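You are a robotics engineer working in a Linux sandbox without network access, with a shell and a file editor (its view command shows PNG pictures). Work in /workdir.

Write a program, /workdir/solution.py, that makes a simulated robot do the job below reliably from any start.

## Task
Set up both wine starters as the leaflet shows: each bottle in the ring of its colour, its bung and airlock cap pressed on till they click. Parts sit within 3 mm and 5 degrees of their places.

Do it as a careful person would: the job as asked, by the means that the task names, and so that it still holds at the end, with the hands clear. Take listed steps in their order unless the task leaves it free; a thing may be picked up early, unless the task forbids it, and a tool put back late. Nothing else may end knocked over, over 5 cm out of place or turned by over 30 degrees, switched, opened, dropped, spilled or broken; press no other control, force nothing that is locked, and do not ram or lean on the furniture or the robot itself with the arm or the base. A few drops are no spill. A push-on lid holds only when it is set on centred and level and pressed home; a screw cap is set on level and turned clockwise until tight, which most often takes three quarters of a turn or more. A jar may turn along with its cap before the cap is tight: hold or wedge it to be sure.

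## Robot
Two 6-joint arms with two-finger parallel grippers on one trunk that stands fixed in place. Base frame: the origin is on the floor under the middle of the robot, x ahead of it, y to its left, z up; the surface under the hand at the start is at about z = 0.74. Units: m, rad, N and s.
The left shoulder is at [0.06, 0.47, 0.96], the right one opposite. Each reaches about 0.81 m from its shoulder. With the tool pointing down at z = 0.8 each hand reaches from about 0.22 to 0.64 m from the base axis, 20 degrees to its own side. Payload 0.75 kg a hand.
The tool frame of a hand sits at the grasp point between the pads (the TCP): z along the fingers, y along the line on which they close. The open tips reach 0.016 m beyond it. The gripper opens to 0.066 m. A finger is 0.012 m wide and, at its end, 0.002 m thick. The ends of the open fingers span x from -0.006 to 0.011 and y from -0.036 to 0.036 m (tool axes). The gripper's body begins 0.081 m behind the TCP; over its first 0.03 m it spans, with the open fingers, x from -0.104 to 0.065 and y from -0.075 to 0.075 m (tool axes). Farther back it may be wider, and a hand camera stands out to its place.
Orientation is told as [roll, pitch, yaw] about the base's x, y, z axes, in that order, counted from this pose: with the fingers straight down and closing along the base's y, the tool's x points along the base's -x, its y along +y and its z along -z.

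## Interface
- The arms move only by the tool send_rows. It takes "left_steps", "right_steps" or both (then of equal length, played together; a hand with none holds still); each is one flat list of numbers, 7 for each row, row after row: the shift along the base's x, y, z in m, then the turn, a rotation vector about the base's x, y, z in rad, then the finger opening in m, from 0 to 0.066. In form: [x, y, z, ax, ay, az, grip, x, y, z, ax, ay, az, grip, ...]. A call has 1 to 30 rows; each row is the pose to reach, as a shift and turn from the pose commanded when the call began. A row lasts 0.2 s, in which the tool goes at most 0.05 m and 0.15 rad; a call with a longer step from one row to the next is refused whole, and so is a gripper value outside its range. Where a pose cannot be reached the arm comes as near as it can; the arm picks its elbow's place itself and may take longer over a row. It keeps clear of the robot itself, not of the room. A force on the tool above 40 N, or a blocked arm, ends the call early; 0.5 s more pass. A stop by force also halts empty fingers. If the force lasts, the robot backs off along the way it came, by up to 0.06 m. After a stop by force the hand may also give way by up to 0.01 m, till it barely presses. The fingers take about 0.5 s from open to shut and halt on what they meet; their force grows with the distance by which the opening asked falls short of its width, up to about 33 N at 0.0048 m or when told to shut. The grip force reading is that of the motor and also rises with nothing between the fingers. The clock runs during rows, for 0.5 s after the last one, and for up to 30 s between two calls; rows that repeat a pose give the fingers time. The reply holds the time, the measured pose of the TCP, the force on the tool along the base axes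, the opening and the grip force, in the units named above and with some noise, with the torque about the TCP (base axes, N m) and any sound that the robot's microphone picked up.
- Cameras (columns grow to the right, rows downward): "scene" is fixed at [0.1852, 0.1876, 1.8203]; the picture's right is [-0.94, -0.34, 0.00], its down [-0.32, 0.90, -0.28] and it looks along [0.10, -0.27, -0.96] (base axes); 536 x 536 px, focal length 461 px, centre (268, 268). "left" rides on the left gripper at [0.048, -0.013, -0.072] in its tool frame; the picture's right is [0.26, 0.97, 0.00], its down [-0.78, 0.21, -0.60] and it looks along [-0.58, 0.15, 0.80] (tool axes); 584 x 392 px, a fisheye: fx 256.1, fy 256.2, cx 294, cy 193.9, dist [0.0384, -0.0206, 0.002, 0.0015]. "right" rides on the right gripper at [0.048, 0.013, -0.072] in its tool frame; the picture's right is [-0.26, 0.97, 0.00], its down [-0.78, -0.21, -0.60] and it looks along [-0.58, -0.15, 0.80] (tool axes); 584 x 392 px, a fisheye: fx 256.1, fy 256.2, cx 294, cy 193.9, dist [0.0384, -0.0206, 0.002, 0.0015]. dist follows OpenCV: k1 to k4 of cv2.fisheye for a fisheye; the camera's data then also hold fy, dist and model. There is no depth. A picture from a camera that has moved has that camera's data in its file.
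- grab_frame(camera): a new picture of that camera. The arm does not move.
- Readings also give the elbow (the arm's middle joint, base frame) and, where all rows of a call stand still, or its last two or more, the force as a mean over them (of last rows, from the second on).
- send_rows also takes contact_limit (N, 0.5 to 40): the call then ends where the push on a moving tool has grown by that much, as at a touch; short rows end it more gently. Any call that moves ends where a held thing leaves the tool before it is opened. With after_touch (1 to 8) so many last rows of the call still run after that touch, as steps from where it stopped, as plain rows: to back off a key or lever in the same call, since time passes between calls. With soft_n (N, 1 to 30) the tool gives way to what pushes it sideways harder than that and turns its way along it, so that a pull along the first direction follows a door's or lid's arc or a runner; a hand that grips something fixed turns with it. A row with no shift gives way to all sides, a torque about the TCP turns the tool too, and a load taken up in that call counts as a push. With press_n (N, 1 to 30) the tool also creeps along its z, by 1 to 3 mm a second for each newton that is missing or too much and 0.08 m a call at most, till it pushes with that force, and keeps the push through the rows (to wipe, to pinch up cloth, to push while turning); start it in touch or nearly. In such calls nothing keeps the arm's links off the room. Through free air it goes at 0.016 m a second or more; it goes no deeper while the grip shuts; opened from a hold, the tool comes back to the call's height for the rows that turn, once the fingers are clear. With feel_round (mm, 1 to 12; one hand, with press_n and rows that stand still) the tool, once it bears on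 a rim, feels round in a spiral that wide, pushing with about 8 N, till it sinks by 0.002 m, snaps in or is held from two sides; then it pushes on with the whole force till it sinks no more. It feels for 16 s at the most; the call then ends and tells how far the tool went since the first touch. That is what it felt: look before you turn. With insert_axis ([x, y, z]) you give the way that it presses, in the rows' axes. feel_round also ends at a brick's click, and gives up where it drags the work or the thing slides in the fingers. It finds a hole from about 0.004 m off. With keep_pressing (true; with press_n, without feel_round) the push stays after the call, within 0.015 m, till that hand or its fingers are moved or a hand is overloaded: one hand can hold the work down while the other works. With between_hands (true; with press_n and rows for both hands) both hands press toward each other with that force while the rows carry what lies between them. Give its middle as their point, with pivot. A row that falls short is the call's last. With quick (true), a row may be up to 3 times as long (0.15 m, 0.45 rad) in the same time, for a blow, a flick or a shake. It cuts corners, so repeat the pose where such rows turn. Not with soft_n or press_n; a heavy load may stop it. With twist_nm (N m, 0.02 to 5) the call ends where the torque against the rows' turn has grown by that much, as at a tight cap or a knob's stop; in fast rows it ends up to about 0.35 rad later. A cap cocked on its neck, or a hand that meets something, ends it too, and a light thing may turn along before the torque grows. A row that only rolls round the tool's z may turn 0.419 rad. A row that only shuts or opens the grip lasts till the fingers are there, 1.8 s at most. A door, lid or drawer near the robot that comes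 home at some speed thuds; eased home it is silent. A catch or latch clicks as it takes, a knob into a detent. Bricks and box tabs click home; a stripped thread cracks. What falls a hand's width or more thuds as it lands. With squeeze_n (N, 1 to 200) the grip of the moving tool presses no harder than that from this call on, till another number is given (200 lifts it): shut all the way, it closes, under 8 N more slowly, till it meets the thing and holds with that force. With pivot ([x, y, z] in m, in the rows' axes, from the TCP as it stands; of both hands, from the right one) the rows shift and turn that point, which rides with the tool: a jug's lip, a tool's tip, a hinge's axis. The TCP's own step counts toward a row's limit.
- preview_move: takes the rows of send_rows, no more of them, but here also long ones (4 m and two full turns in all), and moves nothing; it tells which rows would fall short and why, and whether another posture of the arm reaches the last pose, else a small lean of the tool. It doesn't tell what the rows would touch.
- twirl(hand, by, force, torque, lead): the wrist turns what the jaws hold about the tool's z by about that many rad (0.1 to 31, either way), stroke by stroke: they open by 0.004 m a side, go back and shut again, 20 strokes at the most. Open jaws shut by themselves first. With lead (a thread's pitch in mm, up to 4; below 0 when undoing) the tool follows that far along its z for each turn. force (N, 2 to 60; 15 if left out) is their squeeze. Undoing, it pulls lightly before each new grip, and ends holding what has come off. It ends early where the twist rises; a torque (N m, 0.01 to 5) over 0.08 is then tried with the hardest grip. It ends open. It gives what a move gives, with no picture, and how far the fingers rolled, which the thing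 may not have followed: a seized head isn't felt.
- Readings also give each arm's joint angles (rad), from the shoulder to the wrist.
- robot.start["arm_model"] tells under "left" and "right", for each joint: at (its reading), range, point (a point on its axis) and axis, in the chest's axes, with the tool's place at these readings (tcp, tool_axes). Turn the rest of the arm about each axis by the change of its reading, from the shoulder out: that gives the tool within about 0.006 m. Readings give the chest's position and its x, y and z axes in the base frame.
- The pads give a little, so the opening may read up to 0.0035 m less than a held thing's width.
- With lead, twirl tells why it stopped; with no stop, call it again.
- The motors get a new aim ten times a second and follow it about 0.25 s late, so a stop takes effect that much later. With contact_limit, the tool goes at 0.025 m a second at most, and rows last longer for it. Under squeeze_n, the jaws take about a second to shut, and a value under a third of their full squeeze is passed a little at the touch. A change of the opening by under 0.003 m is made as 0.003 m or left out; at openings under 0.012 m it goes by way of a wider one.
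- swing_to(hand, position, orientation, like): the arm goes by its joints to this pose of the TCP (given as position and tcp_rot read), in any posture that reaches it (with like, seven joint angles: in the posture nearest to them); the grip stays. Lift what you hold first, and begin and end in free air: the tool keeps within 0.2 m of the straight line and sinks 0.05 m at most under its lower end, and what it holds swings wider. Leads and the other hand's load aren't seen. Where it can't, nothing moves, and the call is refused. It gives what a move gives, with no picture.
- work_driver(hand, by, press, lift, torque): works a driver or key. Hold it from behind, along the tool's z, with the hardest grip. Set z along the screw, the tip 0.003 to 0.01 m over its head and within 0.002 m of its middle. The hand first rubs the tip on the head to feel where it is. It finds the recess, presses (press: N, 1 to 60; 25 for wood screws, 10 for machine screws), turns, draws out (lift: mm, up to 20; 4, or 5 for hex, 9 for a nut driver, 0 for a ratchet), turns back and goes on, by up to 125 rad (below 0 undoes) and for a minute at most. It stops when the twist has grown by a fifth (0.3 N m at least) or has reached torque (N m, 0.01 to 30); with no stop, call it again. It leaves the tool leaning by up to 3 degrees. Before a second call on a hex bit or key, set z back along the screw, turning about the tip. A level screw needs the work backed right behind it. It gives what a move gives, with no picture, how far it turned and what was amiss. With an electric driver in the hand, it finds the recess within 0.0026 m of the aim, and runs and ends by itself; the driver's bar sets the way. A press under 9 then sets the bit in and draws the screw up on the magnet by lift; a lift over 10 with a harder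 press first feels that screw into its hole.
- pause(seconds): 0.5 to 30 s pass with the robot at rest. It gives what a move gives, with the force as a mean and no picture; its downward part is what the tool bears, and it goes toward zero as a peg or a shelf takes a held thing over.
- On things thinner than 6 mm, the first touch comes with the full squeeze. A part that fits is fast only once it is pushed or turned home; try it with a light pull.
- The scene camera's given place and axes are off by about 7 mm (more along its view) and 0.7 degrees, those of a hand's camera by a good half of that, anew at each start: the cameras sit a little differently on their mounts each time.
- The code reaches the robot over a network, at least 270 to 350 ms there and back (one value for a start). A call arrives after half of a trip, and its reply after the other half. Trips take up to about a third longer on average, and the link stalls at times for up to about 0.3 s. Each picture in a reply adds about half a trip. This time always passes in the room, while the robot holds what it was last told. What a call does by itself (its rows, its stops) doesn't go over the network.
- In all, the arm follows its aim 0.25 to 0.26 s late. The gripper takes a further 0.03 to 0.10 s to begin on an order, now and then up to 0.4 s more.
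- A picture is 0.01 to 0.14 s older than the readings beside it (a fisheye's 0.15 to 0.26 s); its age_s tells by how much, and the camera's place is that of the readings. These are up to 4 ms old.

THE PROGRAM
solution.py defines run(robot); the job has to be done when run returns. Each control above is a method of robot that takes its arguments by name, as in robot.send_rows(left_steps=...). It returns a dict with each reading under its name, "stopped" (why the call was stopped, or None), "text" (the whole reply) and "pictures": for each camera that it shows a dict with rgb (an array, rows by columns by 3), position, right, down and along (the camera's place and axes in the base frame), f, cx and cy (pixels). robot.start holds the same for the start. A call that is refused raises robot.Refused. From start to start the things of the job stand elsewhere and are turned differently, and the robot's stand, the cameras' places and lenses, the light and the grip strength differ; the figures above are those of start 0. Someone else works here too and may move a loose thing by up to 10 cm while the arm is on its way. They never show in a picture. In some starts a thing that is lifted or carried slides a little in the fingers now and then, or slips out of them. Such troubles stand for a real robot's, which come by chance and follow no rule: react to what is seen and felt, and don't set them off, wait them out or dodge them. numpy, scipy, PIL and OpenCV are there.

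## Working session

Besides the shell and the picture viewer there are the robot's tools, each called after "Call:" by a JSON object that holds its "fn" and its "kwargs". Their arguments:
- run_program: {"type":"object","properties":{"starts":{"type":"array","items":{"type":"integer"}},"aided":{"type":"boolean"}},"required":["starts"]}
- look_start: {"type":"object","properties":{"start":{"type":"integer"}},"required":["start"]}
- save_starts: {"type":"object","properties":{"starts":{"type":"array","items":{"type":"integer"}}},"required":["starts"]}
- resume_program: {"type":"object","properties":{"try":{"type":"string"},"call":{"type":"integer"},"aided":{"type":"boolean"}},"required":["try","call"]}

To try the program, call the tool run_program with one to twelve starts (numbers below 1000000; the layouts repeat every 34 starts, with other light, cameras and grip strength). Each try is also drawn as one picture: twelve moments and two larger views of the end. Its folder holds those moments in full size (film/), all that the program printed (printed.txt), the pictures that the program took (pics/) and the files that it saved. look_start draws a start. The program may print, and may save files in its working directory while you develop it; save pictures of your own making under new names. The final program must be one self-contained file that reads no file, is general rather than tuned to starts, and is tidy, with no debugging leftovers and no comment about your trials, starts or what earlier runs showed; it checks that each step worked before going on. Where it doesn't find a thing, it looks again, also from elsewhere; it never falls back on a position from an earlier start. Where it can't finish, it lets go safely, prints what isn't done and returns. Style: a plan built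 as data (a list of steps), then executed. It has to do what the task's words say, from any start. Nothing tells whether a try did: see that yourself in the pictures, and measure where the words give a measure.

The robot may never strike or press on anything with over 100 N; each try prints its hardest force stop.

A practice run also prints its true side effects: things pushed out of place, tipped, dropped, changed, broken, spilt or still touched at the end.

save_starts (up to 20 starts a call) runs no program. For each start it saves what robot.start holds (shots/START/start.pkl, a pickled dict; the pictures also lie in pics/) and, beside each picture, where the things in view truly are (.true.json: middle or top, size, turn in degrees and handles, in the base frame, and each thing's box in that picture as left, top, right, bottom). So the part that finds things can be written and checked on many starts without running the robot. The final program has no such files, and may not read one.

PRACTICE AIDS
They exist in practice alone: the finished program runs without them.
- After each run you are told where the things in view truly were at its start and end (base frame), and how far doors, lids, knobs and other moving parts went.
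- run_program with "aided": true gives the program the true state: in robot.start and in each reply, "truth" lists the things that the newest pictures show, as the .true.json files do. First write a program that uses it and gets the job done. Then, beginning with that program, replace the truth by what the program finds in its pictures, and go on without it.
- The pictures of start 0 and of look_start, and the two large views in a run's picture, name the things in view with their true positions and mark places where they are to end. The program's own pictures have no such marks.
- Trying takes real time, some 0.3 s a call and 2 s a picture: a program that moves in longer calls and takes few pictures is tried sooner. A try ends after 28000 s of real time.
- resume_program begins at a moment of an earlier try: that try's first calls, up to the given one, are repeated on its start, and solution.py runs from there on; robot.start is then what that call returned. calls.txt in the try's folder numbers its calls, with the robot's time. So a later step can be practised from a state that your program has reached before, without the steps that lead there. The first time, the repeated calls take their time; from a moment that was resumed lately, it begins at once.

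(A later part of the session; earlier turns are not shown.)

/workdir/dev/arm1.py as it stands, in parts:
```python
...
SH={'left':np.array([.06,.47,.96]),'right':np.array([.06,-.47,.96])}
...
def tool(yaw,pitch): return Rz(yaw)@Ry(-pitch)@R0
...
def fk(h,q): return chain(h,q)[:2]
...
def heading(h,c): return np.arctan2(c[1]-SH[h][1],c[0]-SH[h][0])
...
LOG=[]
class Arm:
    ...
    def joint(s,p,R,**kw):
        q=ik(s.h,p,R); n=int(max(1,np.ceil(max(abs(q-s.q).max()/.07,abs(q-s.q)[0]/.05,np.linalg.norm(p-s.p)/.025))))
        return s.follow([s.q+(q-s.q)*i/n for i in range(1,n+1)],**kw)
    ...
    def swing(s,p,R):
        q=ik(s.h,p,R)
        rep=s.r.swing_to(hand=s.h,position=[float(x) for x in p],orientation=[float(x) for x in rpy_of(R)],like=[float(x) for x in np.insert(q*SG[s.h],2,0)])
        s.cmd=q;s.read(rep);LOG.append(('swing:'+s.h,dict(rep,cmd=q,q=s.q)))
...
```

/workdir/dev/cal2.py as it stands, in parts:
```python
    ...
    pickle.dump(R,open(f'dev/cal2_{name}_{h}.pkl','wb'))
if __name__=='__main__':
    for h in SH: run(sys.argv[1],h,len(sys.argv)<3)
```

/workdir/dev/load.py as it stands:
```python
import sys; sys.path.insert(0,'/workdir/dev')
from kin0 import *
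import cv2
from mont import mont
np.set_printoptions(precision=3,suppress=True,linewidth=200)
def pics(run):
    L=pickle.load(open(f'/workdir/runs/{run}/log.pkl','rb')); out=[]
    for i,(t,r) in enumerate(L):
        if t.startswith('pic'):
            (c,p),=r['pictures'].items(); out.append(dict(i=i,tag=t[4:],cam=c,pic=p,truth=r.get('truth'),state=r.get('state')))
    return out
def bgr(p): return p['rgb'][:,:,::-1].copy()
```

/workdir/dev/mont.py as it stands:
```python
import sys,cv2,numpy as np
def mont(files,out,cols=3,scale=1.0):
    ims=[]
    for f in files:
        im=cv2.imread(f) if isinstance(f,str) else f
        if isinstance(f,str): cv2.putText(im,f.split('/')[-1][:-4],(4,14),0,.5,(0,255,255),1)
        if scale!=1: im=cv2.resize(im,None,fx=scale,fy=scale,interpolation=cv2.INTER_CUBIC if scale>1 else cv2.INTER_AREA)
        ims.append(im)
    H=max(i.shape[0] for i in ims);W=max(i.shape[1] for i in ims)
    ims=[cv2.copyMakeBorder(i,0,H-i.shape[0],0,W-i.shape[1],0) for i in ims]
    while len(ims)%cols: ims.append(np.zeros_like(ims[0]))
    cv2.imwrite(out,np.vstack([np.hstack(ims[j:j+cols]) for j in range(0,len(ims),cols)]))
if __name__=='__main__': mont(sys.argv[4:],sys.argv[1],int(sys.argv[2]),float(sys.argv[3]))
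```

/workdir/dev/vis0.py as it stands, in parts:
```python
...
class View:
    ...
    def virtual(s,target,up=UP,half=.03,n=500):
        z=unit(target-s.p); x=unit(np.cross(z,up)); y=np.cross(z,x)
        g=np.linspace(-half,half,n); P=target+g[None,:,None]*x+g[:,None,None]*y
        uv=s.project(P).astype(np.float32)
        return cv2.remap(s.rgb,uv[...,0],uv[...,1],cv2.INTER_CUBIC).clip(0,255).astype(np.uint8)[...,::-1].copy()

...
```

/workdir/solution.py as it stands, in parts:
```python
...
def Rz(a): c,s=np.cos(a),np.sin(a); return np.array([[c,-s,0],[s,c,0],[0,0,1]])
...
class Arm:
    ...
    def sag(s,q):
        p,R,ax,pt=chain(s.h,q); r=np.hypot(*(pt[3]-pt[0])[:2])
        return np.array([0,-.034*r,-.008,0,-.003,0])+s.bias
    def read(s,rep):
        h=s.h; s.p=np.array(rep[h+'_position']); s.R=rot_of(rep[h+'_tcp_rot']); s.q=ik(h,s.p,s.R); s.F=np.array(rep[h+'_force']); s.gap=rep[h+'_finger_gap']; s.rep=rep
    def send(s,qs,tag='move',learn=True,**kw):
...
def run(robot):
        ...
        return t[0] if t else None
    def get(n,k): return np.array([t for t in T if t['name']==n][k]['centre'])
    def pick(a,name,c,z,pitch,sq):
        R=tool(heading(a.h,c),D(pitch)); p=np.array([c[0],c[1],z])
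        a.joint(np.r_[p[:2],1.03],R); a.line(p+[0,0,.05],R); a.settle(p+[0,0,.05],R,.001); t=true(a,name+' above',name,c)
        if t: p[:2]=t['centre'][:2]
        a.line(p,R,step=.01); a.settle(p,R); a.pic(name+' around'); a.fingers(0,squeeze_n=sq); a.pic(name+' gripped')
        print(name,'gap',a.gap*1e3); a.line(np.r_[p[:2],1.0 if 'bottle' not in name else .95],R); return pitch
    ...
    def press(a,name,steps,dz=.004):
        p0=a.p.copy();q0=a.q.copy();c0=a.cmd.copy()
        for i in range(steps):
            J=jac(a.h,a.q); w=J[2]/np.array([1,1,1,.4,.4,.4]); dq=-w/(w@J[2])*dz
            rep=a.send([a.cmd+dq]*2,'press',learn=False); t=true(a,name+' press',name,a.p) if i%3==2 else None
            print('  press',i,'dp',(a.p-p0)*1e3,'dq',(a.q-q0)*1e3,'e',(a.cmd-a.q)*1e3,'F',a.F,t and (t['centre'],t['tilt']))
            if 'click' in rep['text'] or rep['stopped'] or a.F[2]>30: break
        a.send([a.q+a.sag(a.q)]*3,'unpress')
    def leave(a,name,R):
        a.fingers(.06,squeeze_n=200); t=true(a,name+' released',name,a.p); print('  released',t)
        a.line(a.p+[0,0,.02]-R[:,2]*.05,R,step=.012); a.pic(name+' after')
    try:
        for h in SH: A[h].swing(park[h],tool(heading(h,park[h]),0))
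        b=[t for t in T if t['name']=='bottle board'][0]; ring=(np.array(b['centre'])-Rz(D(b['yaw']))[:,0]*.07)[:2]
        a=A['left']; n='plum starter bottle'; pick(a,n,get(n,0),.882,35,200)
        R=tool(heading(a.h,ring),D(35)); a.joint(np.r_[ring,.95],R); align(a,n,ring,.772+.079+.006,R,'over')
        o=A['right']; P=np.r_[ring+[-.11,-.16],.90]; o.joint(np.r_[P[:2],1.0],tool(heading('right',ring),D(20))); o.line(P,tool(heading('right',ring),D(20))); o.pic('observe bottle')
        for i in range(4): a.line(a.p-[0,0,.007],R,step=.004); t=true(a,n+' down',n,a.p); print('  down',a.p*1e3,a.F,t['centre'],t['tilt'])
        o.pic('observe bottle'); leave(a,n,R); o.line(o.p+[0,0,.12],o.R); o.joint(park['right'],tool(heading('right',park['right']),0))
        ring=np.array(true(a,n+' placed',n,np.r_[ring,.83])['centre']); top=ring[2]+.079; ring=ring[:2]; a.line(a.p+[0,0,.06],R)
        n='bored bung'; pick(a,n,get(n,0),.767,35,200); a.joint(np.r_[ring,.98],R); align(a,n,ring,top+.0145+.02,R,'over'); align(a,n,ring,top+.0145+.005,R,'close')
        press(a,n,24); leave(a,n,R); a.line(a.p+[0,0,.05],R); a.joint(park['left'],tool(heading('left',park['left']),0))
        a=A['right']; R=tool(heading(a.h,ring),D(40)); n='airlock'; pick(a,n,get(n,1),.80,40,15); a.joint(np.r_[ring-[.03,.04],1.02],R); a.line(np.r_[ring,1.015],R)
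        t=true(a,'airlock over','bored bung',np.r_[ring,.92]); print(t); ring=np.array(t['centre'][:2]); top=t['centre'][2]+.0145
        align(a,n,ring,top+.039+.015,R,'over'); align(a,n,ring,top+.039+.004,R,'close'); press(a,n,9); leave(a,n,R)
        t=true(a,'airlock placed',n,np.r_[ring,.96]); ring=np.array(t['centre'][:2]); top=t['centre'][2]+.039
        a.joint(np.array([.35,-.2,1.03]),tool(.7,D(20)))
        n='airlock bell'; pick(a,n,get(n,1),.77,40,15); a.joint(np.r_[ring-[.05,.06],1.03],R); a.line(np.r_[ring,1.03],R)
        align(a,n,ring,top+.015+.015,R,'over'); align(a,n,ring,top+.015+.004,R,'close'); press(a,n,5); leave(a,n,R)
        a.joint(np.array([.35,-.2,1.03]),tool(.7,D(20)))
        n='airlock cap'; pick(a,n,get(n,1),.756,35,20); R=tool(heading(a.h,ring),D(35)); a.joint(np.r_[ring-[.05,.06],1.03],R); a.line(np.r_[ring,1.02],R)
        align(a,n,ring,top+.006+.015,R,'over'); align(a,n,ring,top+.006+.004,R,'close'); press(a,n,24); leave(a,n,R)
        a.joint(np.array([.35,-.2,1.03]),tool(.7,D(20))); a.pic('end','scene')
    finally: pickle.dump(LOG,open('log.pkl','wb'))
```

View /workdir/runs/008_start19/film.png

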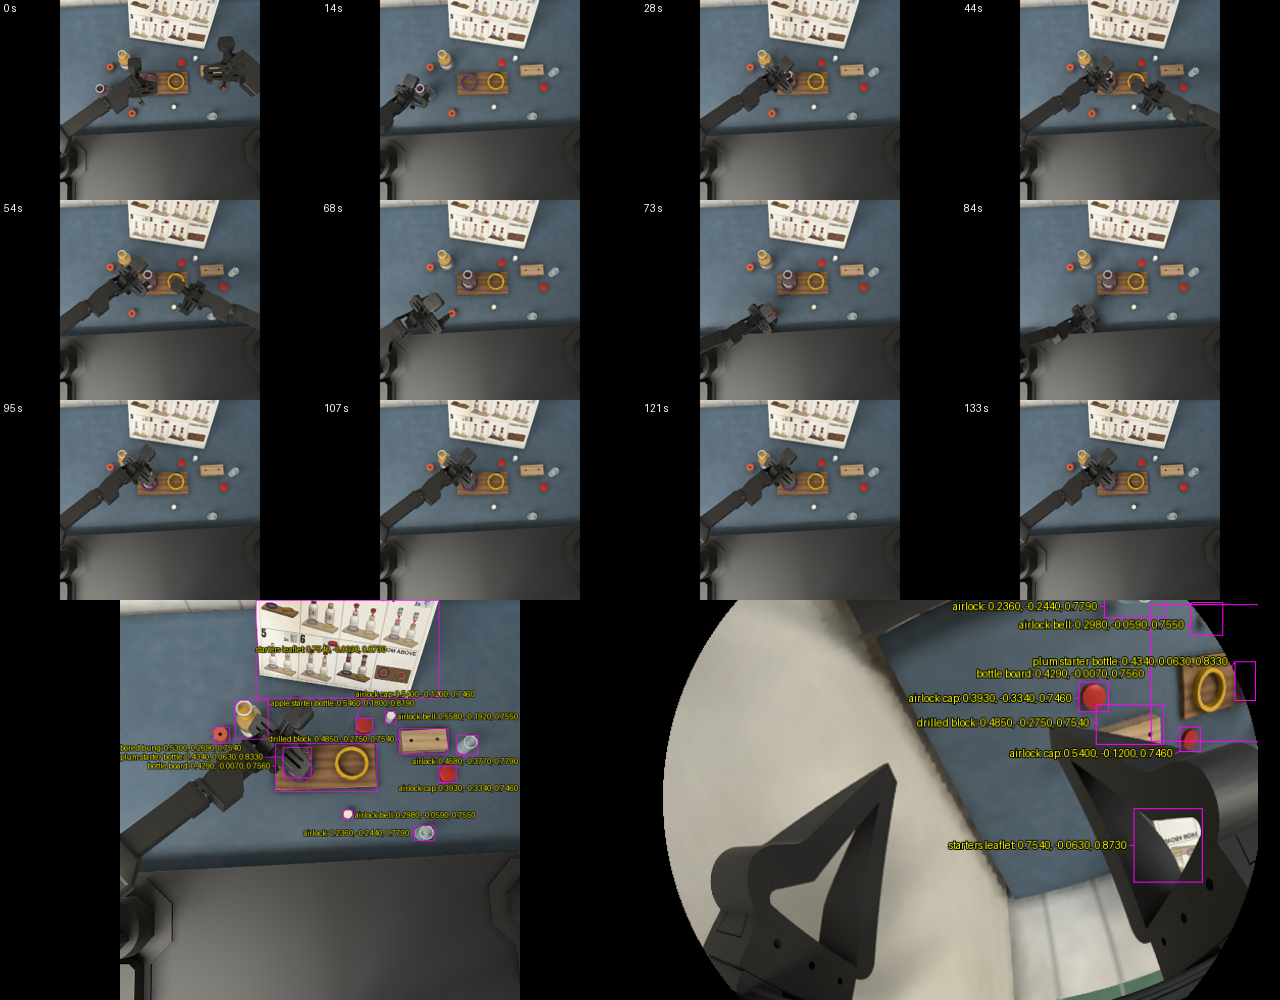

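```bash
cd /workdir; python - <<'E'
s=open('solution.py').read()
s=s.replace("def get(n,k): return np.array([t for t in T if t['name']==n][k]['centre'])","def get(n,k): return np.array(min([t for t in T if t['name']==n],key=lambda t:np.hypot(t['centre'][0]-k[0],t['centre'][1]-k[1]))['centre'])")
s=s.replace("a.send([a.q+a.sag(a.q)]*3,'unpress')","c=a.cmd.copy(); e=a.q+a.sag(a.q); a.send([c+(e-c)*f for f in(.25,.5,.75,1,1,1)],'unpress')")
s=s.replace("-Rz(D(b['yaw']))[:,0]*.07","+Rz(D(b['yaw']))[:,0]*.07").replace("n='plum starter bottle'; pick(a,n,get(n,0)","n='apple starter bottle'; pick(a,n,get(n,(.5,.2))")
s=s.replace("pick(a,n,get(n,0),.767,35,200)","pick(a,n,get(n,(.35,.26)),.767,35,200)").replace("pick(a,n,get(n,1),.80,40,15)","pick(a,n,get(n,(.4,-.19)),.80,40,15)").replace("pick(a,n,get(n,1),.77,40,15)","pick(a,n,get(n,(.38,-.39)),.77,40,15)").replace("pick(a,n,get(n,1),.756,35,20)","pick(a,n,get(n,(.32,-.29)),.756,35,20)")
s=s.replace("o=A['right']; P=np.r_[ring+[-.11,-.16],.90]","o=A['right']; P=np.r_[ring+[-.11,-.16],.90]")
s=s.replace("if i%3==2 else None","if i%2==1 else None")
s=s.replace("if 'click' in rep['text'] or rep['stopped'] or a.F[2]>30: break","if 'click' in rep['text']: print(rep['text'][-200:])\n            if 'click' in rep['text'] or rep['stopped'] or a.F[2]>30: break")
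s=s.replace("'dq',(a.q-q0)*1e3,'e',(a.cmd-a.q)*1e3,","'e',(a.cmd-a.q)[[1,2,4]]*1e3,")
open('solution.py','w').write(s)
E
grep -n "get(n" solution.py | cut -c1-150
```

```text
88:    def get(n,k): return np.array(min([t for t in T if t['name']==n],key=lambda t:np.hypot(t['centre'][0]-k[0],t['centre'][1]-k[1]))['centre'])
115:        a=A['left']; n='apple starter bottle'; pick(a,n,get(n,(.5,.2)),.882,35,200)
121:        n='bored bung'; pick(a,n,get(n,(.35,.26)),.767,35,200); a.joint(np.r_[ring,.98],R); align(a,n,ring,top+.0145+.02,R,'over'); align(a,n,ring
123:        a=A['right']; R=tool(heading(a.h,ring),D(40)); n='airlock'; pick(a,n,get(n,(.4,-.19)),.80,40,15); a.joint(np.r_[ring-[.03,.04],1.02],R); a
128:        n='airlock bell'; pick(a,n,get(n,(.38,-.39)),.77,40,15); a.joint(np.r_[ring-[.05,.06],1.03],R); a.line(np.r_[ring,1.03],R)
131:        n='airlock cap'; pick(a,n,get(n,(.32,-.29)),.756,35,20); R=tool(heading(a.h,ring),D(35)); a.joint(np.r_[ring-[.05,.06],1.03],R); a.line(np
```

Call:
{"fn": "run_program", "kwargs": {"starts": [24], "aided": true}}

```text
start 24: the program crashed; ended at 281 s after 188 calls; force stops 0; side effects: none; picture: runs/009_start24/film.png
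truly, at the start (base frame, m): bottle board middle [0.444, 0.017, 0.756], turned -92.0 degrees; plum starter bottle middle [0.411, 0.42, 0.819], turned -127.0 degrees; airlock middle [0.565, -0.121, 0.779], turned 96.0 degrees; airlock bell middle [0.378, -0.392, 0.755], turned -121.0 degrees; apple starter bottle middle [0.487, 0.215, 0.819], turned -155.0 degrees; airlock middle [0.395, -0.191, 0.779], turned 112.0 degrees; airlock bell middle [0.313, -0.063, 0.755], turned 135.0 degrees; bored bung middle [0.348, 0.258, 0.754], turned 0.0 degrees; airlock cap middle [0.272, -0.142, 0.746], turned -175.0 degrees; bored bung middle [0.311, 0.068, 0.754], turned 100.0 degrees; airlock cap middle [0.318, -0.295, 0.746], turned -114.0 degrees; drilled block middle [0.485, -0.275, 0.754], turned -90.0 degrees; starters leaflet middle [0.738, -0.081, 0.873], turned -99.0 degrees
truly, at the end (base frame, m): 
1 26.1] F [-2.1  4.8 26. ] ([0.445, -0.052, 0.919], 1)
  press 20 dp [  0.1   1.5 -13.1] e [55.  40.3 26. ] F [ 3.4 -4.  31. ] None
  released {'name': 'bored bung', 'centre': [0.445, -0.052, 0.919], 'size': [0.039, 0.037, 0.029], 'yaw': -18.0, 'tilt': 1, 'foot_top_z': [0.904, 0.934]}
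   settle [4.6 1.9 1.1 1.9 0.2] [-0.2  0.  -0.3] [-0.   0.  -0.1]
   settle [1.9 2.1 2.8 1.3 1.8 1.4] [ 0.9 -0.2 -0.2] [-0.1  0.1 -0.3]
airlock gap 33.300000000000004
{'name': 'bored bung', 'centre': [0.445, -0.052, 0.919], 'size': [0.039, 0.037, 0.029], 'yaw': -18.0, 'tilt': 1, 'foot_top_z': [0.904, 0.934]}
  align airlock [ 1.   3.  -5.5] tilt 2
   settle [3.9 0.9 0.9 0.5 1.  0.5] [-0.5 -0.4 -1.9] [-0.1  0.2 -0. ]
  align airlock [0.  1.  1.5] tilt 2
   settle [1.2 1.  0.6 1.9 0.8 1. ] [0.  0.9 1.7] [0.3 0.  0.1]
  align airlock [ 0.  -1.  -1.5] tilt 2
   settle [1.2 1.4 0.2] [ 0.   0.  -0.6] [-0.1 -0.1  0. ]
  align airlock [  0.    0.  -10.5] tilt 2
   settle [4.2 1.1 1.  1.2 0.7 0.4] [ 0.2  0.  -1. ] [-0.2  0.1 -0. ]
  align airlock [0.  0.  0.5] tilt 2
  press 0 dp [0.6 1.4 2.2] e [-28.5  -7.6   1.1] F [ 7.8  6.4 -0.2] None
  press 1 dp [0.8 0.3 1.3] e [-24.8  -4.6  -1. ] F [3.5 3.7 0.8] ([0.446, -0.052, 0.977], 2)
  press 2 dp [-1.6  0.2 -0.4] e [-20.   -4.3  -5.3] F [-0.1  0.4 -0.1] None
  press 3 dp [-1.8 -0.5 -2. ] e [-15.8  -5.8  -0.4] F [3.8 2.8 2.3] ([0.443, -0.052, 0.973], 2)
  press 4 dp [-2.5 -0.2 -2.9] e [-12.3  -3.8   1.8] F [-0.6 -1.9  0.8] None
  press 5 dp [-2.5 -0.3 -3. ] e [-7.6 -2.4  6.3] F [1.8 3.9 5.3] ([0.442, -0.052, 0.973], 2)
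  press 6 dp [-3.5 -0.1 -3.8] e [-2.3 -3.6 11.9] F [4.2 3.7 7.8] None
  press 7 dp [-5.  -0.8 -5.5] e [ 1.9 -2.3  7.2] F [2.4 3.  7.6] ([0.44, -0.053, 0.97], 2)
  press 8 dp [-5.2 -1.1 -5.8] e [6.2 0.5 7.8] F [-2.1 -2.2  6.4] None
   !! grip 277.1 {'heard': 'thud'}
  released {'name': 'airlock', 'centre': [0.565, -0.121, 0.779], 'size': [0.035, 0.035, 0.078], 'yaw': 96.0, 'tilt': 0, 'foot_top_z': [0.74, 0.818]}
Traceback (most recent call last):
  File "solution.py", line 126, in run
    t=true(a,'airlock placed',n,np.r_[ring,.96]); ring=np.array(t['centre'][:2]); top=t['centre'][2]+.039
                                                                ~^^^^^^^^^^
TypeError: 'NoneType' object is not subscriptable
```

```bash
cd /workdir; head -48 runs/009_start24/printed.txt | cut -c1-190; python - <<'E'
import sys; sys.path.insert(0,'/workdir/dev')
from load import *
P=pics('009_start24')
for k,p in enumerate(P): print(k,p['cam'][0],p['tag'],end=' | ')
E
```

```text
   settle [2.2 2.4 0.7] [-0.6 -0.4 -0.3] [ 0.2 -0.1 -0.2]
   settle [2.5 1.7 0.7 1.4 0.6 1.2] [ 0.  -0.4  0.7] [-0.3  0.  -0.2]
apple starter bottle gap 39.1
  align apple starter bottle [  2.6  -1.  -31. ] tilt 2
   settle [12.7  4.6  1.9  1.3  1.7  1.1] [-0.5  0.5  0.1] [-0.2  0.   0.2]
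  align apple starter bottle [0.6 0.  0. ] tilt 2
  down [439.2 -54.6 922.3] [ 3.3 -6.6 -3.7] [0.44, -0.054, 0.857] 2
  down [440.5 -53.6 921.4] [-9.7 15.3 -5.8] [0.442, -0.053, 0.857] 2
  down [439.9 -54.7 912.7] [-7.9 10.4 -3.7] [0.441, -0.054, 0.848] 2
  down [442.1 -54.9 909.2] [ 2.  -1.3 -0.4] [0.443, -0.054, 0.844] 2
  released {'name': 'apple starter bottle', 'centre': [0.445, -0.054, 0.833], 'size': [0.068, 0.068, 0.158], 'yaw': -177.0, 'tilt': 0, 'foot_top_z': [0.754, 0.912]}
   settle [4.1 1.9 0.7] [-0.1 -0.7  0.5] [-0.2  0.   0.2]
   settle [4.1 0.8 0.8 0.4] [0.1 0.3 0.5] [-0.2 -0.1  0.2]
bored bung gap 30.599999999999998
  align bored bung [  1.    1.  -22.5] tilt 1
   settle [9.1 6.6 4.4 2.9 2.7 1.9] [-1.9  2.4 -5.5] [0.4 0.7 0.1]
  align bored bung [ 2.  -2.   5.5] tilt 1
   settle [3.6 1.6 1.3 1.1 1.7 1.1] [-0.7  0.9 -1.1] [0.3 0.1 0. ]
  align bored bung [ 0.  -1.   1.5] tilt 1
   settle [1.2 1.7 0.8 1.1 2.  1. ] [-0.1  1.7 -0.4] [0.4 0.1 0.1]
  align bored bung [  1.   -2.  -14.5] tilt 1
   settle [6.2 2.6 0.2] [ 0.   0.2 -0.1] [-0.  -0.   0.3]
  align bored bung [ 0.   0.  -0.5] tilt 1
  press 0 dp [-0.4  0.7 -3.7] e [-12.4 -17.8  -3.5] F [-7.4  9.7 -0.3] None
  press 1 dp [ 0.4  0.7 -4.8] e [-11.1 -13.7  -0.3] F [-5.4  8.1 -0.2] ([0.446, -0.053, 0.927], 1)
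  press 2 dp [ 0.   0.8 -6.2] e [ -8.4 -11.9   0.9] F [ 2.7 -3.6  3.8] None
  press 3 dp [-0.5  1.9 -9.4] e [ -6.5 -13.    0.7] F [-3.4  5.   3.2] ([0.445, -0.052, 0.922], 1)
  press 4 dp [ -0.8   2.1 -10.4] e [ -3.4 -10.5   0.8] F [-9.4 13.1  0. ] None
  press 5 dp [ -0.4   1.8 -10.5] e [-0.1 -7.4  4.9] F [-1.8  2.6  5.1] ([0.445, -0.052, 0.921], 1)
  press 6 dp [ -0.2   1.8 -11. ] e [ 2.  -1.8  4. ] F [-0.5  0.8  6.2] None
  press 7 dp [ -0.3   1.9 -12.4] e [ 4.5 -0.   6.3] F [-3.6  5.3  6.3] ([0.445, -0.052, 0.919], 1)
  press 8 dp [ -0.2   1.8 -12.5] e [8.  3.6 7.9] F [-6.5  9.4  8.5] None
  press 9 dp [ -0.2   1.7 -12.5] e [13.1  3.7 13.2] F [ 0.3  0.3 12.7] ([0.445, -0.052, 0.919], 1)
  press 10 dp [ -0.2   1.7 -12.6] e [17.3  6.1 15.3] F [-3.5  5.9 12.1] None
  press 11 dp [ -0.1   1.7 -12.6] e [20.  12.3 13.2] F [-0.1  0.9 15.4] ([0.445, -0.052, 0.919], 1)
  press 12 dp [ -0.1   1.8 -12.7] e [24.5 14.  15.6] F [-5.5  6.8 13.8] None
  press 13 dp [ -0.1   1.8 -12.7] e [28.7 16.7 17.4] F [-0.2  2.  16.1] ([0.445, -0.052, 0.919], 1)
  press 14 dp [ -0.1   1.7 -12.7] e [32.5 20.  18.9] F [-7.4 11.6 16.2] None
  press 15 dp [ -0.1   1.7 -12.8] e [36.7 22.4 20.9] F [-0.9  1.4 22.3] ([0.445, -0.052, 0.919], 1)
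  press 16 dp [  0.    1.7 -12.8] e [40.6 25.5 22.6] F [-6.7  9.9 21.4] None
  press 17 dp [  0.    1.6 -12.9] e [42.5 33.2 18.7] F [-5.1  7.8 22.3] ([0.445, -0.052, 0.919], 1)
  press 18 dp [  0.    1.6 -12.9] e [46.7 35.9 20.4] F [-4.7  7.  22.3] None
  press 19 dp [  0.1   1.5 -13.1] e [51.4 36.1 26.1] F [-2.1  4.8 26. ] ([0.445, -0.052, 0.919], 1)
  press 20 dp [  0.1   1.5 -13.1] e [55.  40.3 26. ] F [ 3.4 -4.  31. ] None
  released {'name': 'bored bung', 'centre': [0.445, -0.052, 0.919], 'size': [0.039, 0.037, 0.029], 'yaw': -18.0, 'tilt': 1, 'foot_top_z': [0.904, 0.934]}
   settle [4.6 1.9 1.1 1.9 0.2] [-0.2  0.  -0.3] [-0.   0.  -0.1]
   settle [1.9 2.1 2.8 1.3 1.8 1.4] [ 0.9 -0.2 -0.2] [-0.1  0.1 -0.3]
airlock gap 33.300000000000004
0 l apple starter bottle above | 1 l apple starter bottle around | 2 l apple starter bottle gripped | 3 l apple starter bottle over | 4 l apple starter bottle over | 5 r observe bottle | 6 l apple starter bottle down | 7 l apple starter bottle down | 8 l apple starter bottle down | 9 l apple starter bottle down | 10 r observe bottle | 11 l apple starter bottle released | 12 l apple starter bottle after | 13 l apple starter bottle placed | 14 l bored bung above | 15 l bored bung around | 16 l bored bung gripped | 17 l bored bung over | 18 l bored bung over | 19 l bored bung over | 20 l bored bung close | 21 l bored bung close | 22 l bored bung press | 23 l bored bung press | 24 l bored bung press | 25 l bored bung press | 26 l bored bung press | 27 l bored bung press | 28 l bored bung press | 29 l bored bung press | 30 l bored bung press | 31 l bored bung press | 32 l bored bung released | 33 l bored bung after | 34 r airlock above | 35 r airlock around | 36 r airlock gripped | 37 r airlock over | 38 r airlock over | 39 r airlock over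 | 40 r airlock over | 41 r airlock close | 42 r airlock close | 43 r airlock press | 44 r airlock press | 45 r airlock press | 46 r airlock press | 47 r airlock released | 48 r airlock after | 49 r airlock placed | 
```

```bash
cd /workdir; cat > dev/show.py <<'E'
import sys; sys.path.insert(0,'/workdir/dev')
from load import *
run=sys.argv[1]; cols=int(sys.argv[2]); sc=float(sys.argv[3]); box=sys.argv[4]
P=pics(run); ims=[]
for k in map(int,sys.argv[5:]):
    im=bgr(P[k]['pic'])
    if box!='-': x0,y0,x1,y1=map(int,box.split(',')); im=im[y0:y1,x0:x1]
    im=cv2.resize(im,None,fx=sc,fy=sc,interpolation=cv2.INTER_CUBIC if sc>1 else cv2.INTER_AREA); cv2.putText(im,f"{k} {P[k]['tag']}",(3,12),0,.45,(0,255,255),1); ims.append(im)
mont(ims,'v/m.png',cols)
E
python dev/show.py 009_start24 4 1.4 170,40,410,330 16 17 21 31 32 33 36 37 42 44 46 47
```

```text
(no output)
```

View /workdir/v/m.png

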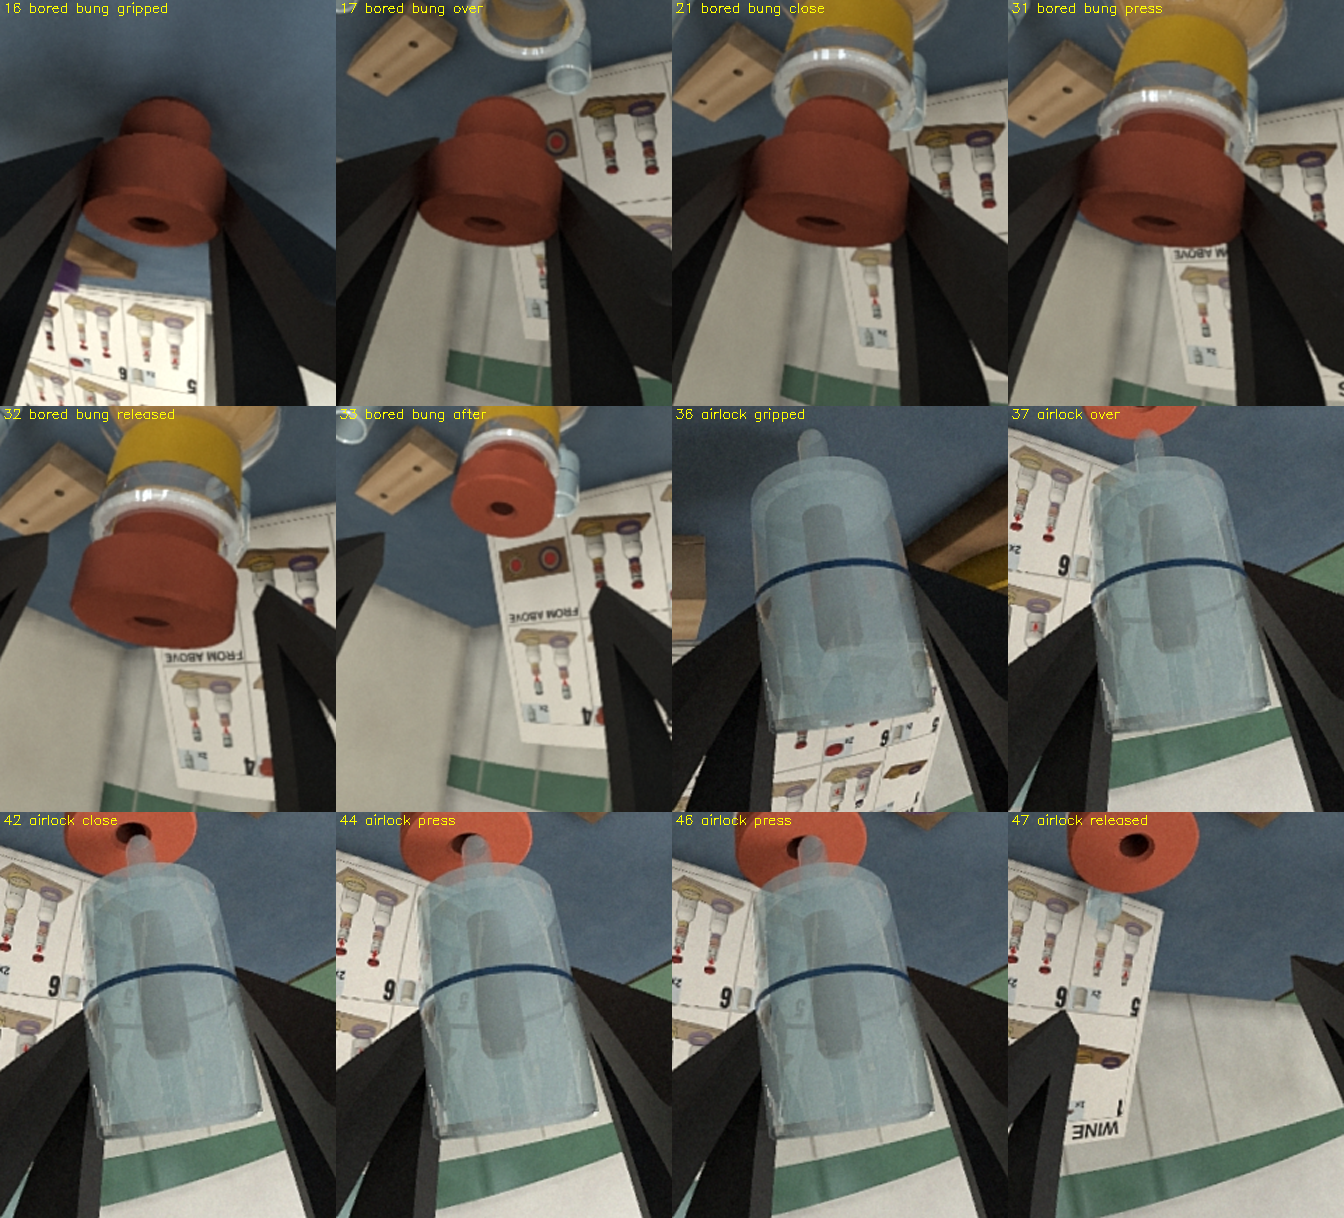

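```bash
cd /workdir; python - <<'E'
import sys; sys.path.insert(0,'/workdir/dev')
from load import *
for r in['004_start12','006_start24','008_start19']:
    P=pics(r); print(r)
    for k,p in enumerate(P): print(k,p['cam'][0],p['tag'],end=' | ')
    print()
E
python dev/show.py 009_start24 3 1 - 5 10 13 0 14 34
```

```text
004_start12
0 l  | 1 s  | 
006_start24
0 r airlock above | 1 r airlock near | 2 r airlock around | 3 r airlock gripped | 4 r airlock lifted | 5 l airlock other | 6 l airlock other | 7 r airlock bell above | 8 r airlock bell near | 9 r airlock bell around | 10 r airlock bell gripped | 11 r airlock bell lifted | 12 l airlock bell other | 13 l airlock bell other | 14 r airlock cap above | 15 r airlock cap near | 16 r airlock cap around | 17 r airlock cap gripped | 18 r airlock cap lifted | 19 l airlock cap other | 20 l airlock cap other | 21 l bored bung above | 22 l bored bung near | 23 l bored bung around | 24 l bored bung gripped | 25 l bored bung lifted | 26 r bored bung other | 27 r bored bung other | 28 s pic | 
008_start19
0 l plum starter bottle above | 1 l plum starter bottle around | 2 l plum starter bottle gripped | 3 l plum starter bottle over | 4 l plum starter bottle over | 5 r observe bottle | 6 l plum starter bottle down | 7 l plum starter bottle down | 8 l plum starter bottle down | 9 l plum starter bottle down | 10 r observe bottle | 11 l plum starter bottle released | 12 l plum starter bottle after | 13 l plum starter bottle placed | 14 l bored bung above | 15 l bored bung around | 16 l bored bung gripped | 17 l bored bung over | 18 l bored bung over | 19 l bored bung close | 20 l bored bung close | 21 l bored bung press | 22 l bored bung press | 23 l bored bung press | 24 l bored bung press | 25 l bored bung press | 26 l bored bung press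 | 
```

View /workdir/v/m.png

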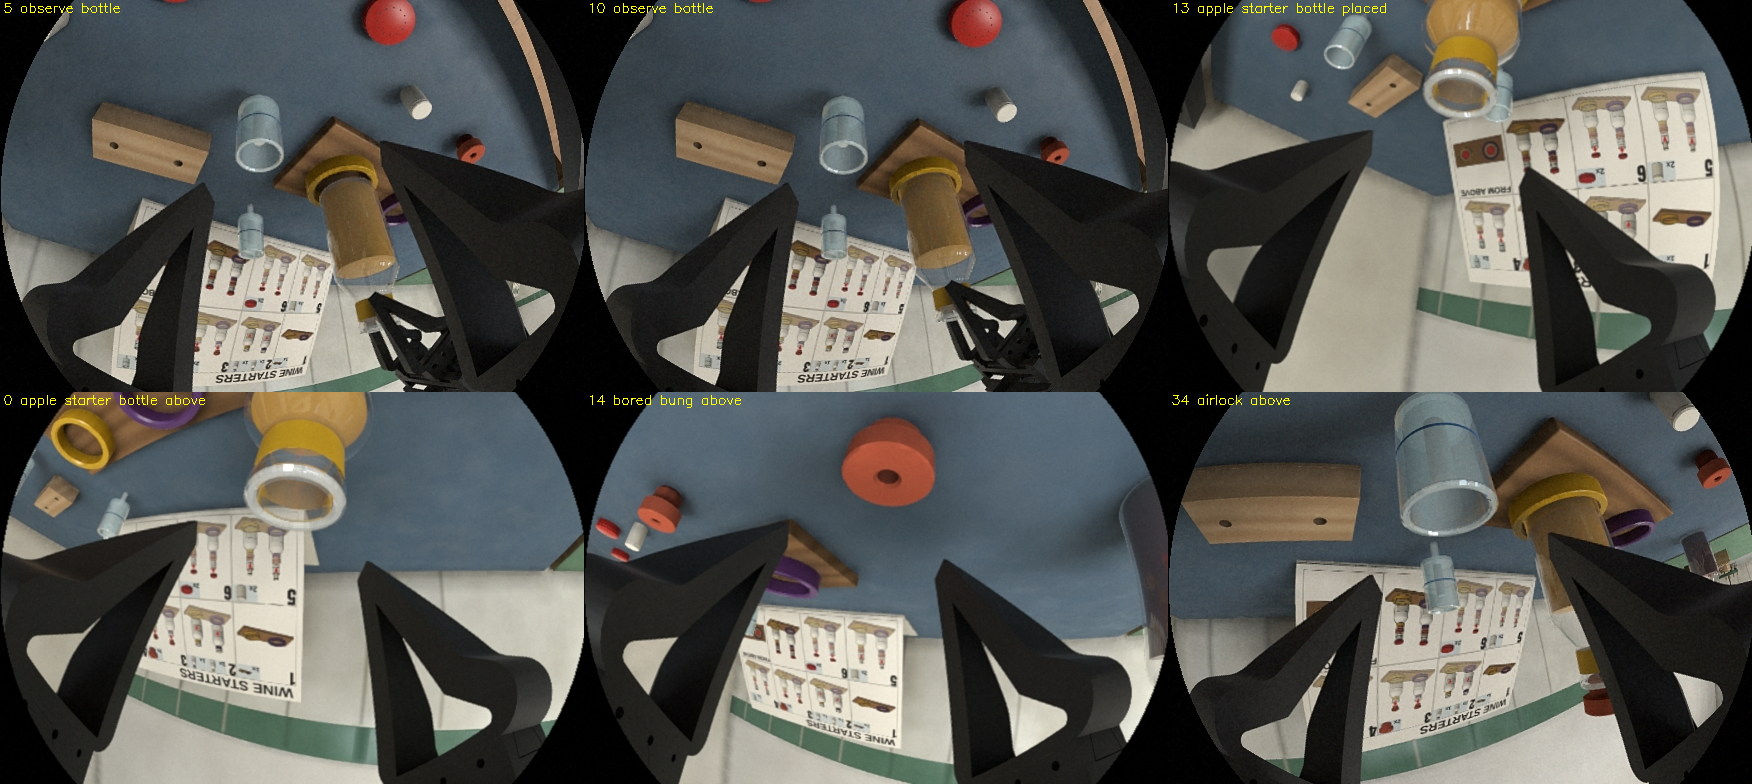

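```bash
cd /workdir; cat > dev/zoom.py <<'E'
import sys; sys.path.insert(0,'/workdir/dev')
from load import *
from vis0 import *
def zoom(p,name,half,n=420,near=None):
    v=View(p['pic']); T=[t for t in p['truth'] if t['name']==name]
    t=min(T,key=lambda t:np.linalg.norm(np.array(t['centre'])-(v.p if near is None else near)))
    im=v.virtual(np.array(t['centre']),half=half,n=n); im=(255*(im/255.)**.75).astype(np.uint8)
    cv2.putText(im,f"{p['tag']} {np.linalg.norm(v.p-t['centre']):.3f}",(3,12),0,.45,(0,255,255),1); return im
if __name__=='__main__':
    P=pics('006_start24'); Q=pics('009_start24'); S=pics('008_start19')
    ims=[zoom(P[k],n,h) for k,n,h in[(5,'airlock',.055),(6,'airlock',.055),(12,'airlock bell',.03),(20,'airlock cap',.035),(26,'bored bung',.03),(27,'bored bung',.03)]]
    ims+=[zoom(S[k],'bored bung',.035) for k in(16,18)]+[zoom(Q[5],'apple starter bottle',.11),zoom(S[5],'plum starter bottle',.11),zoom(Q[34],'apple starter bottle',.11),zoom(Q[13],'apple starter bottle',.11)]
    mont(ims,'v/m.png',4)
E
python dev/zoom.py
```

```text
(no output)
```

View /workdir/v/m.png

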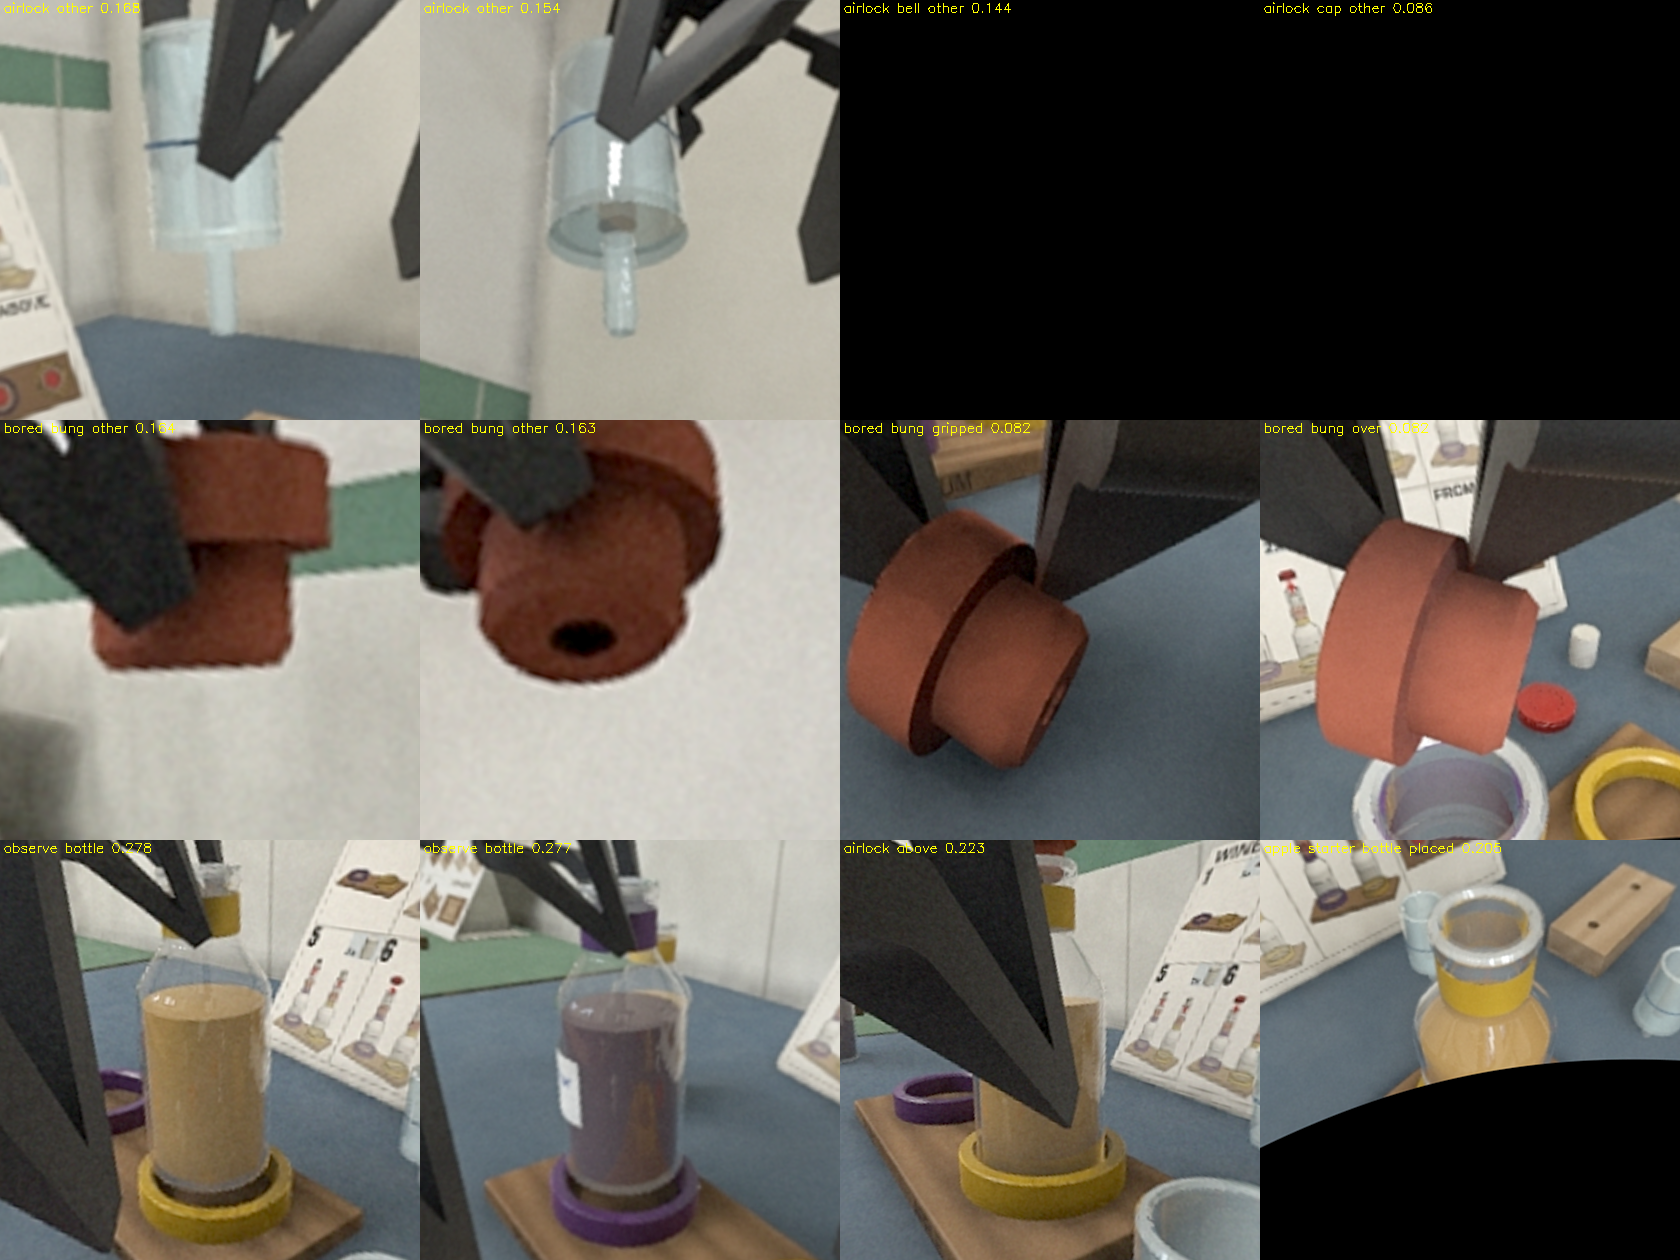

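```bash
cd /workdir; python dev/cal3.py 2>&1 | grep dq; python - <<'E'
import sys; sys.path.insert(0,'/workdir/dev')
from load import *
np.set_printoptions(precision=6)
P=pics('009_start24')
for k in(5,10):
    p=P[k]['pic']; print({a:b for a,b in p.items() if a!='rgb'})
import pickle
for i in (0,1,2,3,25):
    s=pickle.load(open(f'shots/{i}/start.pkl','rb')); print(s['left_position'],s['left_tcp_rot'],s['right_position'],s['right_tcp_rot'])
print(s['arm_model']['left'])
a=np.array([pickle.load(open(f'shots/{i}/start.pkl','rb'))['left_position']+pickle.load(open(f'shots/{i}/start.pkl','rb'))['right_position'] for i in range(34)]); print(a.min(0),a.max(0))
E
cat dev/arm1.py > solution.py; cat >> solution.py <<'E'
def run(robot):
    A={h:Arm(robot,h) for h in SH}; out=[]
    park={'left':np.array([.28,.5,1.08]),'right':np.array([.28,-.5,1.08])}
    try:
        for h in SH: A[h].swing(park[h],tool(heading(h,park[h]),0))
        a=A['right']; p=np.array([.44,-.03,1.02]); R=tool(heading('right',p)+.2,D(35)); a.joint(p,R)
        c=a.q+a.sag(a.q); a.send([c]*8,'centre')
        for j,steps in((0,[2]*7+[-2]*12+[2]*8+[-3]),(1,[2]*9+[-2]*16+[2]*12+[-5]),(2,[2]*8+[-2]*14+[2]*10+[-4]),(3,[1]*7+[-1]*12+[1]*8+[-3]),(4,[1]*7+[-1]*12+[1]*8+[-3])):
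            for s in steps:
                c=c+np.eye(6)[j]*s*1e-3; a.send([c]*2,f'j{j}')
        for k in range(6): a.send([c]*10,'rest')
        a.joint(park['right'],tool(heading('right',park['right']),0))
        a=A['left']; p0,Ra=fk('left',a.cmd)
        for y in(.0,.15,.33):
          for pitch in(0,20,35,45):
            for dyaw in(0,-.5,.5):
                R=tool(heading('left',[.26,y])+dyaw,D(pitch)); rows=[]; xs=np.arange(.40,.189,-.01)
                for x in xs: rows+=list(np.array([x,y,.765])-p0)+list(Rot.from_matrix(R@Ra.T).as_rotvec())+[.066]
                try: out.append((y,pitch,dyaw,robot.preview_move(left_steps=[float(v) for v in rows])['text']))
                except robot.Refused as e: out.append((y,pitch,dyaw,'refused '+str(e)))
    finally: pickle.dump(LOG,open('log.pkl','wb')); pickle.dump(out,open('prev.pkl','wb'))
E
```

```text
007_start24 left 36 dq [ 0.5 -0.8  0.6 -1.3 -0.3 -0.3] flex deg/Nm [ 0.   0.1 -0.   0.   0.9 -0.2] cam [1.6 3.3 5. ] [-0.4  0.1 -0.2]
007_start24 right 36 dq [-0.2 -0.4 -1.1  0.8  0.6  0.1] flex deg/Nm [ 0.   0.1  0.3  0.  -0.4 -0.3] cam [ 3.6  1.4 11. ] [ 0.2  0.  -0. ]
007_start19 left 37 dq [ 1.  -0.5  2.4 -2.2 -1.9  2.8] flex deg/Nm [ 0.   0.1 -0.5  0.5  0.6 -0. ] cam [-0.7 -1.1 -2.9] [-0.3 -0.3 -0.6]
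007_start19 right 36 dq [ 0.4  0.8 -1.2 -2.   1.4  0.5] flex deg/Nm [-0.  -0.   0.2  0.2  0.1  0.2] cam [ 2.7 -0.7 -4.3] [ 0.3 -0.1  0.4]
007_start42 left 36 dq [ 0.1 -1.   0.3  0.9 -0.7  0.9] flex deg/Nm [ 0.   0.1 -0.   0.2  0.  -0.3] cam [ 3.7 -3.7 -2.8] [-0.   0.1 -0.2]
007_start42 right 26 dq [ 0.2 -1.   0.9  0.8 -1.2  0.1] flex deg/Nm [-0.   0.  -0.   1.  -0.4 -0. ] cam [-0.4  3.7  0.9] [ 0.8 -0.2 -0.3]
{'position': array([ 0.2748, -0.2538,  0.9547]), 'right': array([-0.5464,  0.8327,  0.09  ]), 'down': array([0.5081, 0.244 , 0.826 ]), 'along': array([ 0.6659,  0.497 , -0.5565]), 'f': 256.1, 'cx': 294.0, 'cy': 193.9, 'fy': 256.2, 'dist': array([ 0.0384, -0.0206,  0.002 ,  0.0015]), 'model': 'fisheye', 'age_s': 0.183}
{'position': array([ 0.2741, -0.2544,  0.9524]), 'right': array([-0.5534,  0.8288,  0.0836]), 'down': array([0.5005, 0.2507, 0.8286]), 'along': array([ 0.6657,  0.5005, -0.5535]), 'f': 256.1, 'cx': 294.0, 'cy': 193.9, 'fy': 256.2, 'dist': array([ 0.0384, -0.0206,  0.002 ,  0.0015]), 'model': 'fisheye', 'age_s': 0.175}
[0.3513, -0.0023, 0.9495] [0.021, 0.014, -0.006] [0.4126, -0.408, 1.0119] [-0.002, 0.019, 0.003]
[0.2847, 0.0502, 1.0545] [0.021, 0.01, -0.006] [0.3465, -0.2337, 1.0616] [-0.012, 0.016, 0.002]
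[0.2888, 0.0034, 1.046] [0.021, 0.01, -0.005] [0.3358, -0.2489, 1.0332] [-0.013, 0.014, 0.0]
[0.3679, 0.6599, 0.9864] [-0.012, 0.025, 0.002] [0.3533, -0.2224, 1.0401] [-0.012, 0.016, 0.002]
[0.3846, 0.161, 0.9797] [0.014, 0.018, -0.002] [0.3168, -0.1571, 1.0582] [-0.017, 0.012, 0.005]
{'at': [0.76027, 0.33929, 0.0, 1.37794, 0.00192, 1.44758, 0.75643], 'range': [[-3.05433, 3.05433], [-1.81514, 1.22173], [0.0, 0.0], [0.03491, 3.10669], [-3.05433, 3.05433], [-1.8326, 2.19911], [-3.05433, 3.05433]], 'point': [[0.06, 0.47, -0.048], [0.06, 0.47, 0.0], [0.06, 0.47, 0.0], [0.173, 0.3625, 0.2631], [0.3164, 0.2262, 0.2339], [0.3881, 0.158, 0.2193], [0.3862, 0.1595, 0.1146]], 'axis': [[0.0, 0.0, -1.0], [0.6891, 0.7246, 0.0], [0.0, 0.0, 0.0], [0.6891, 0.7246, 0.0], [-0.7169, 0.6818, 0.1458], [0.6889, 0.7248, -0.0019], [0.0181, -0.0146, 0.9997]], 'slides': [False, False, False, False, False, False, False], 'tcp': [0.3846, 0.1609, 0.0197], 'tool_axes': [[-0.9998, 0.0027, 0.0173], [0.0029, 0.9999, 0.0146], [-0.0173, 0.0146, -0.9997]]}
[ 0.2721 -0.0181  0.9495  0.2991 -0.4357  0.9872] [ 0.3846  0.6817  1.0698  0.4725 -0.1571  1.0795]
```

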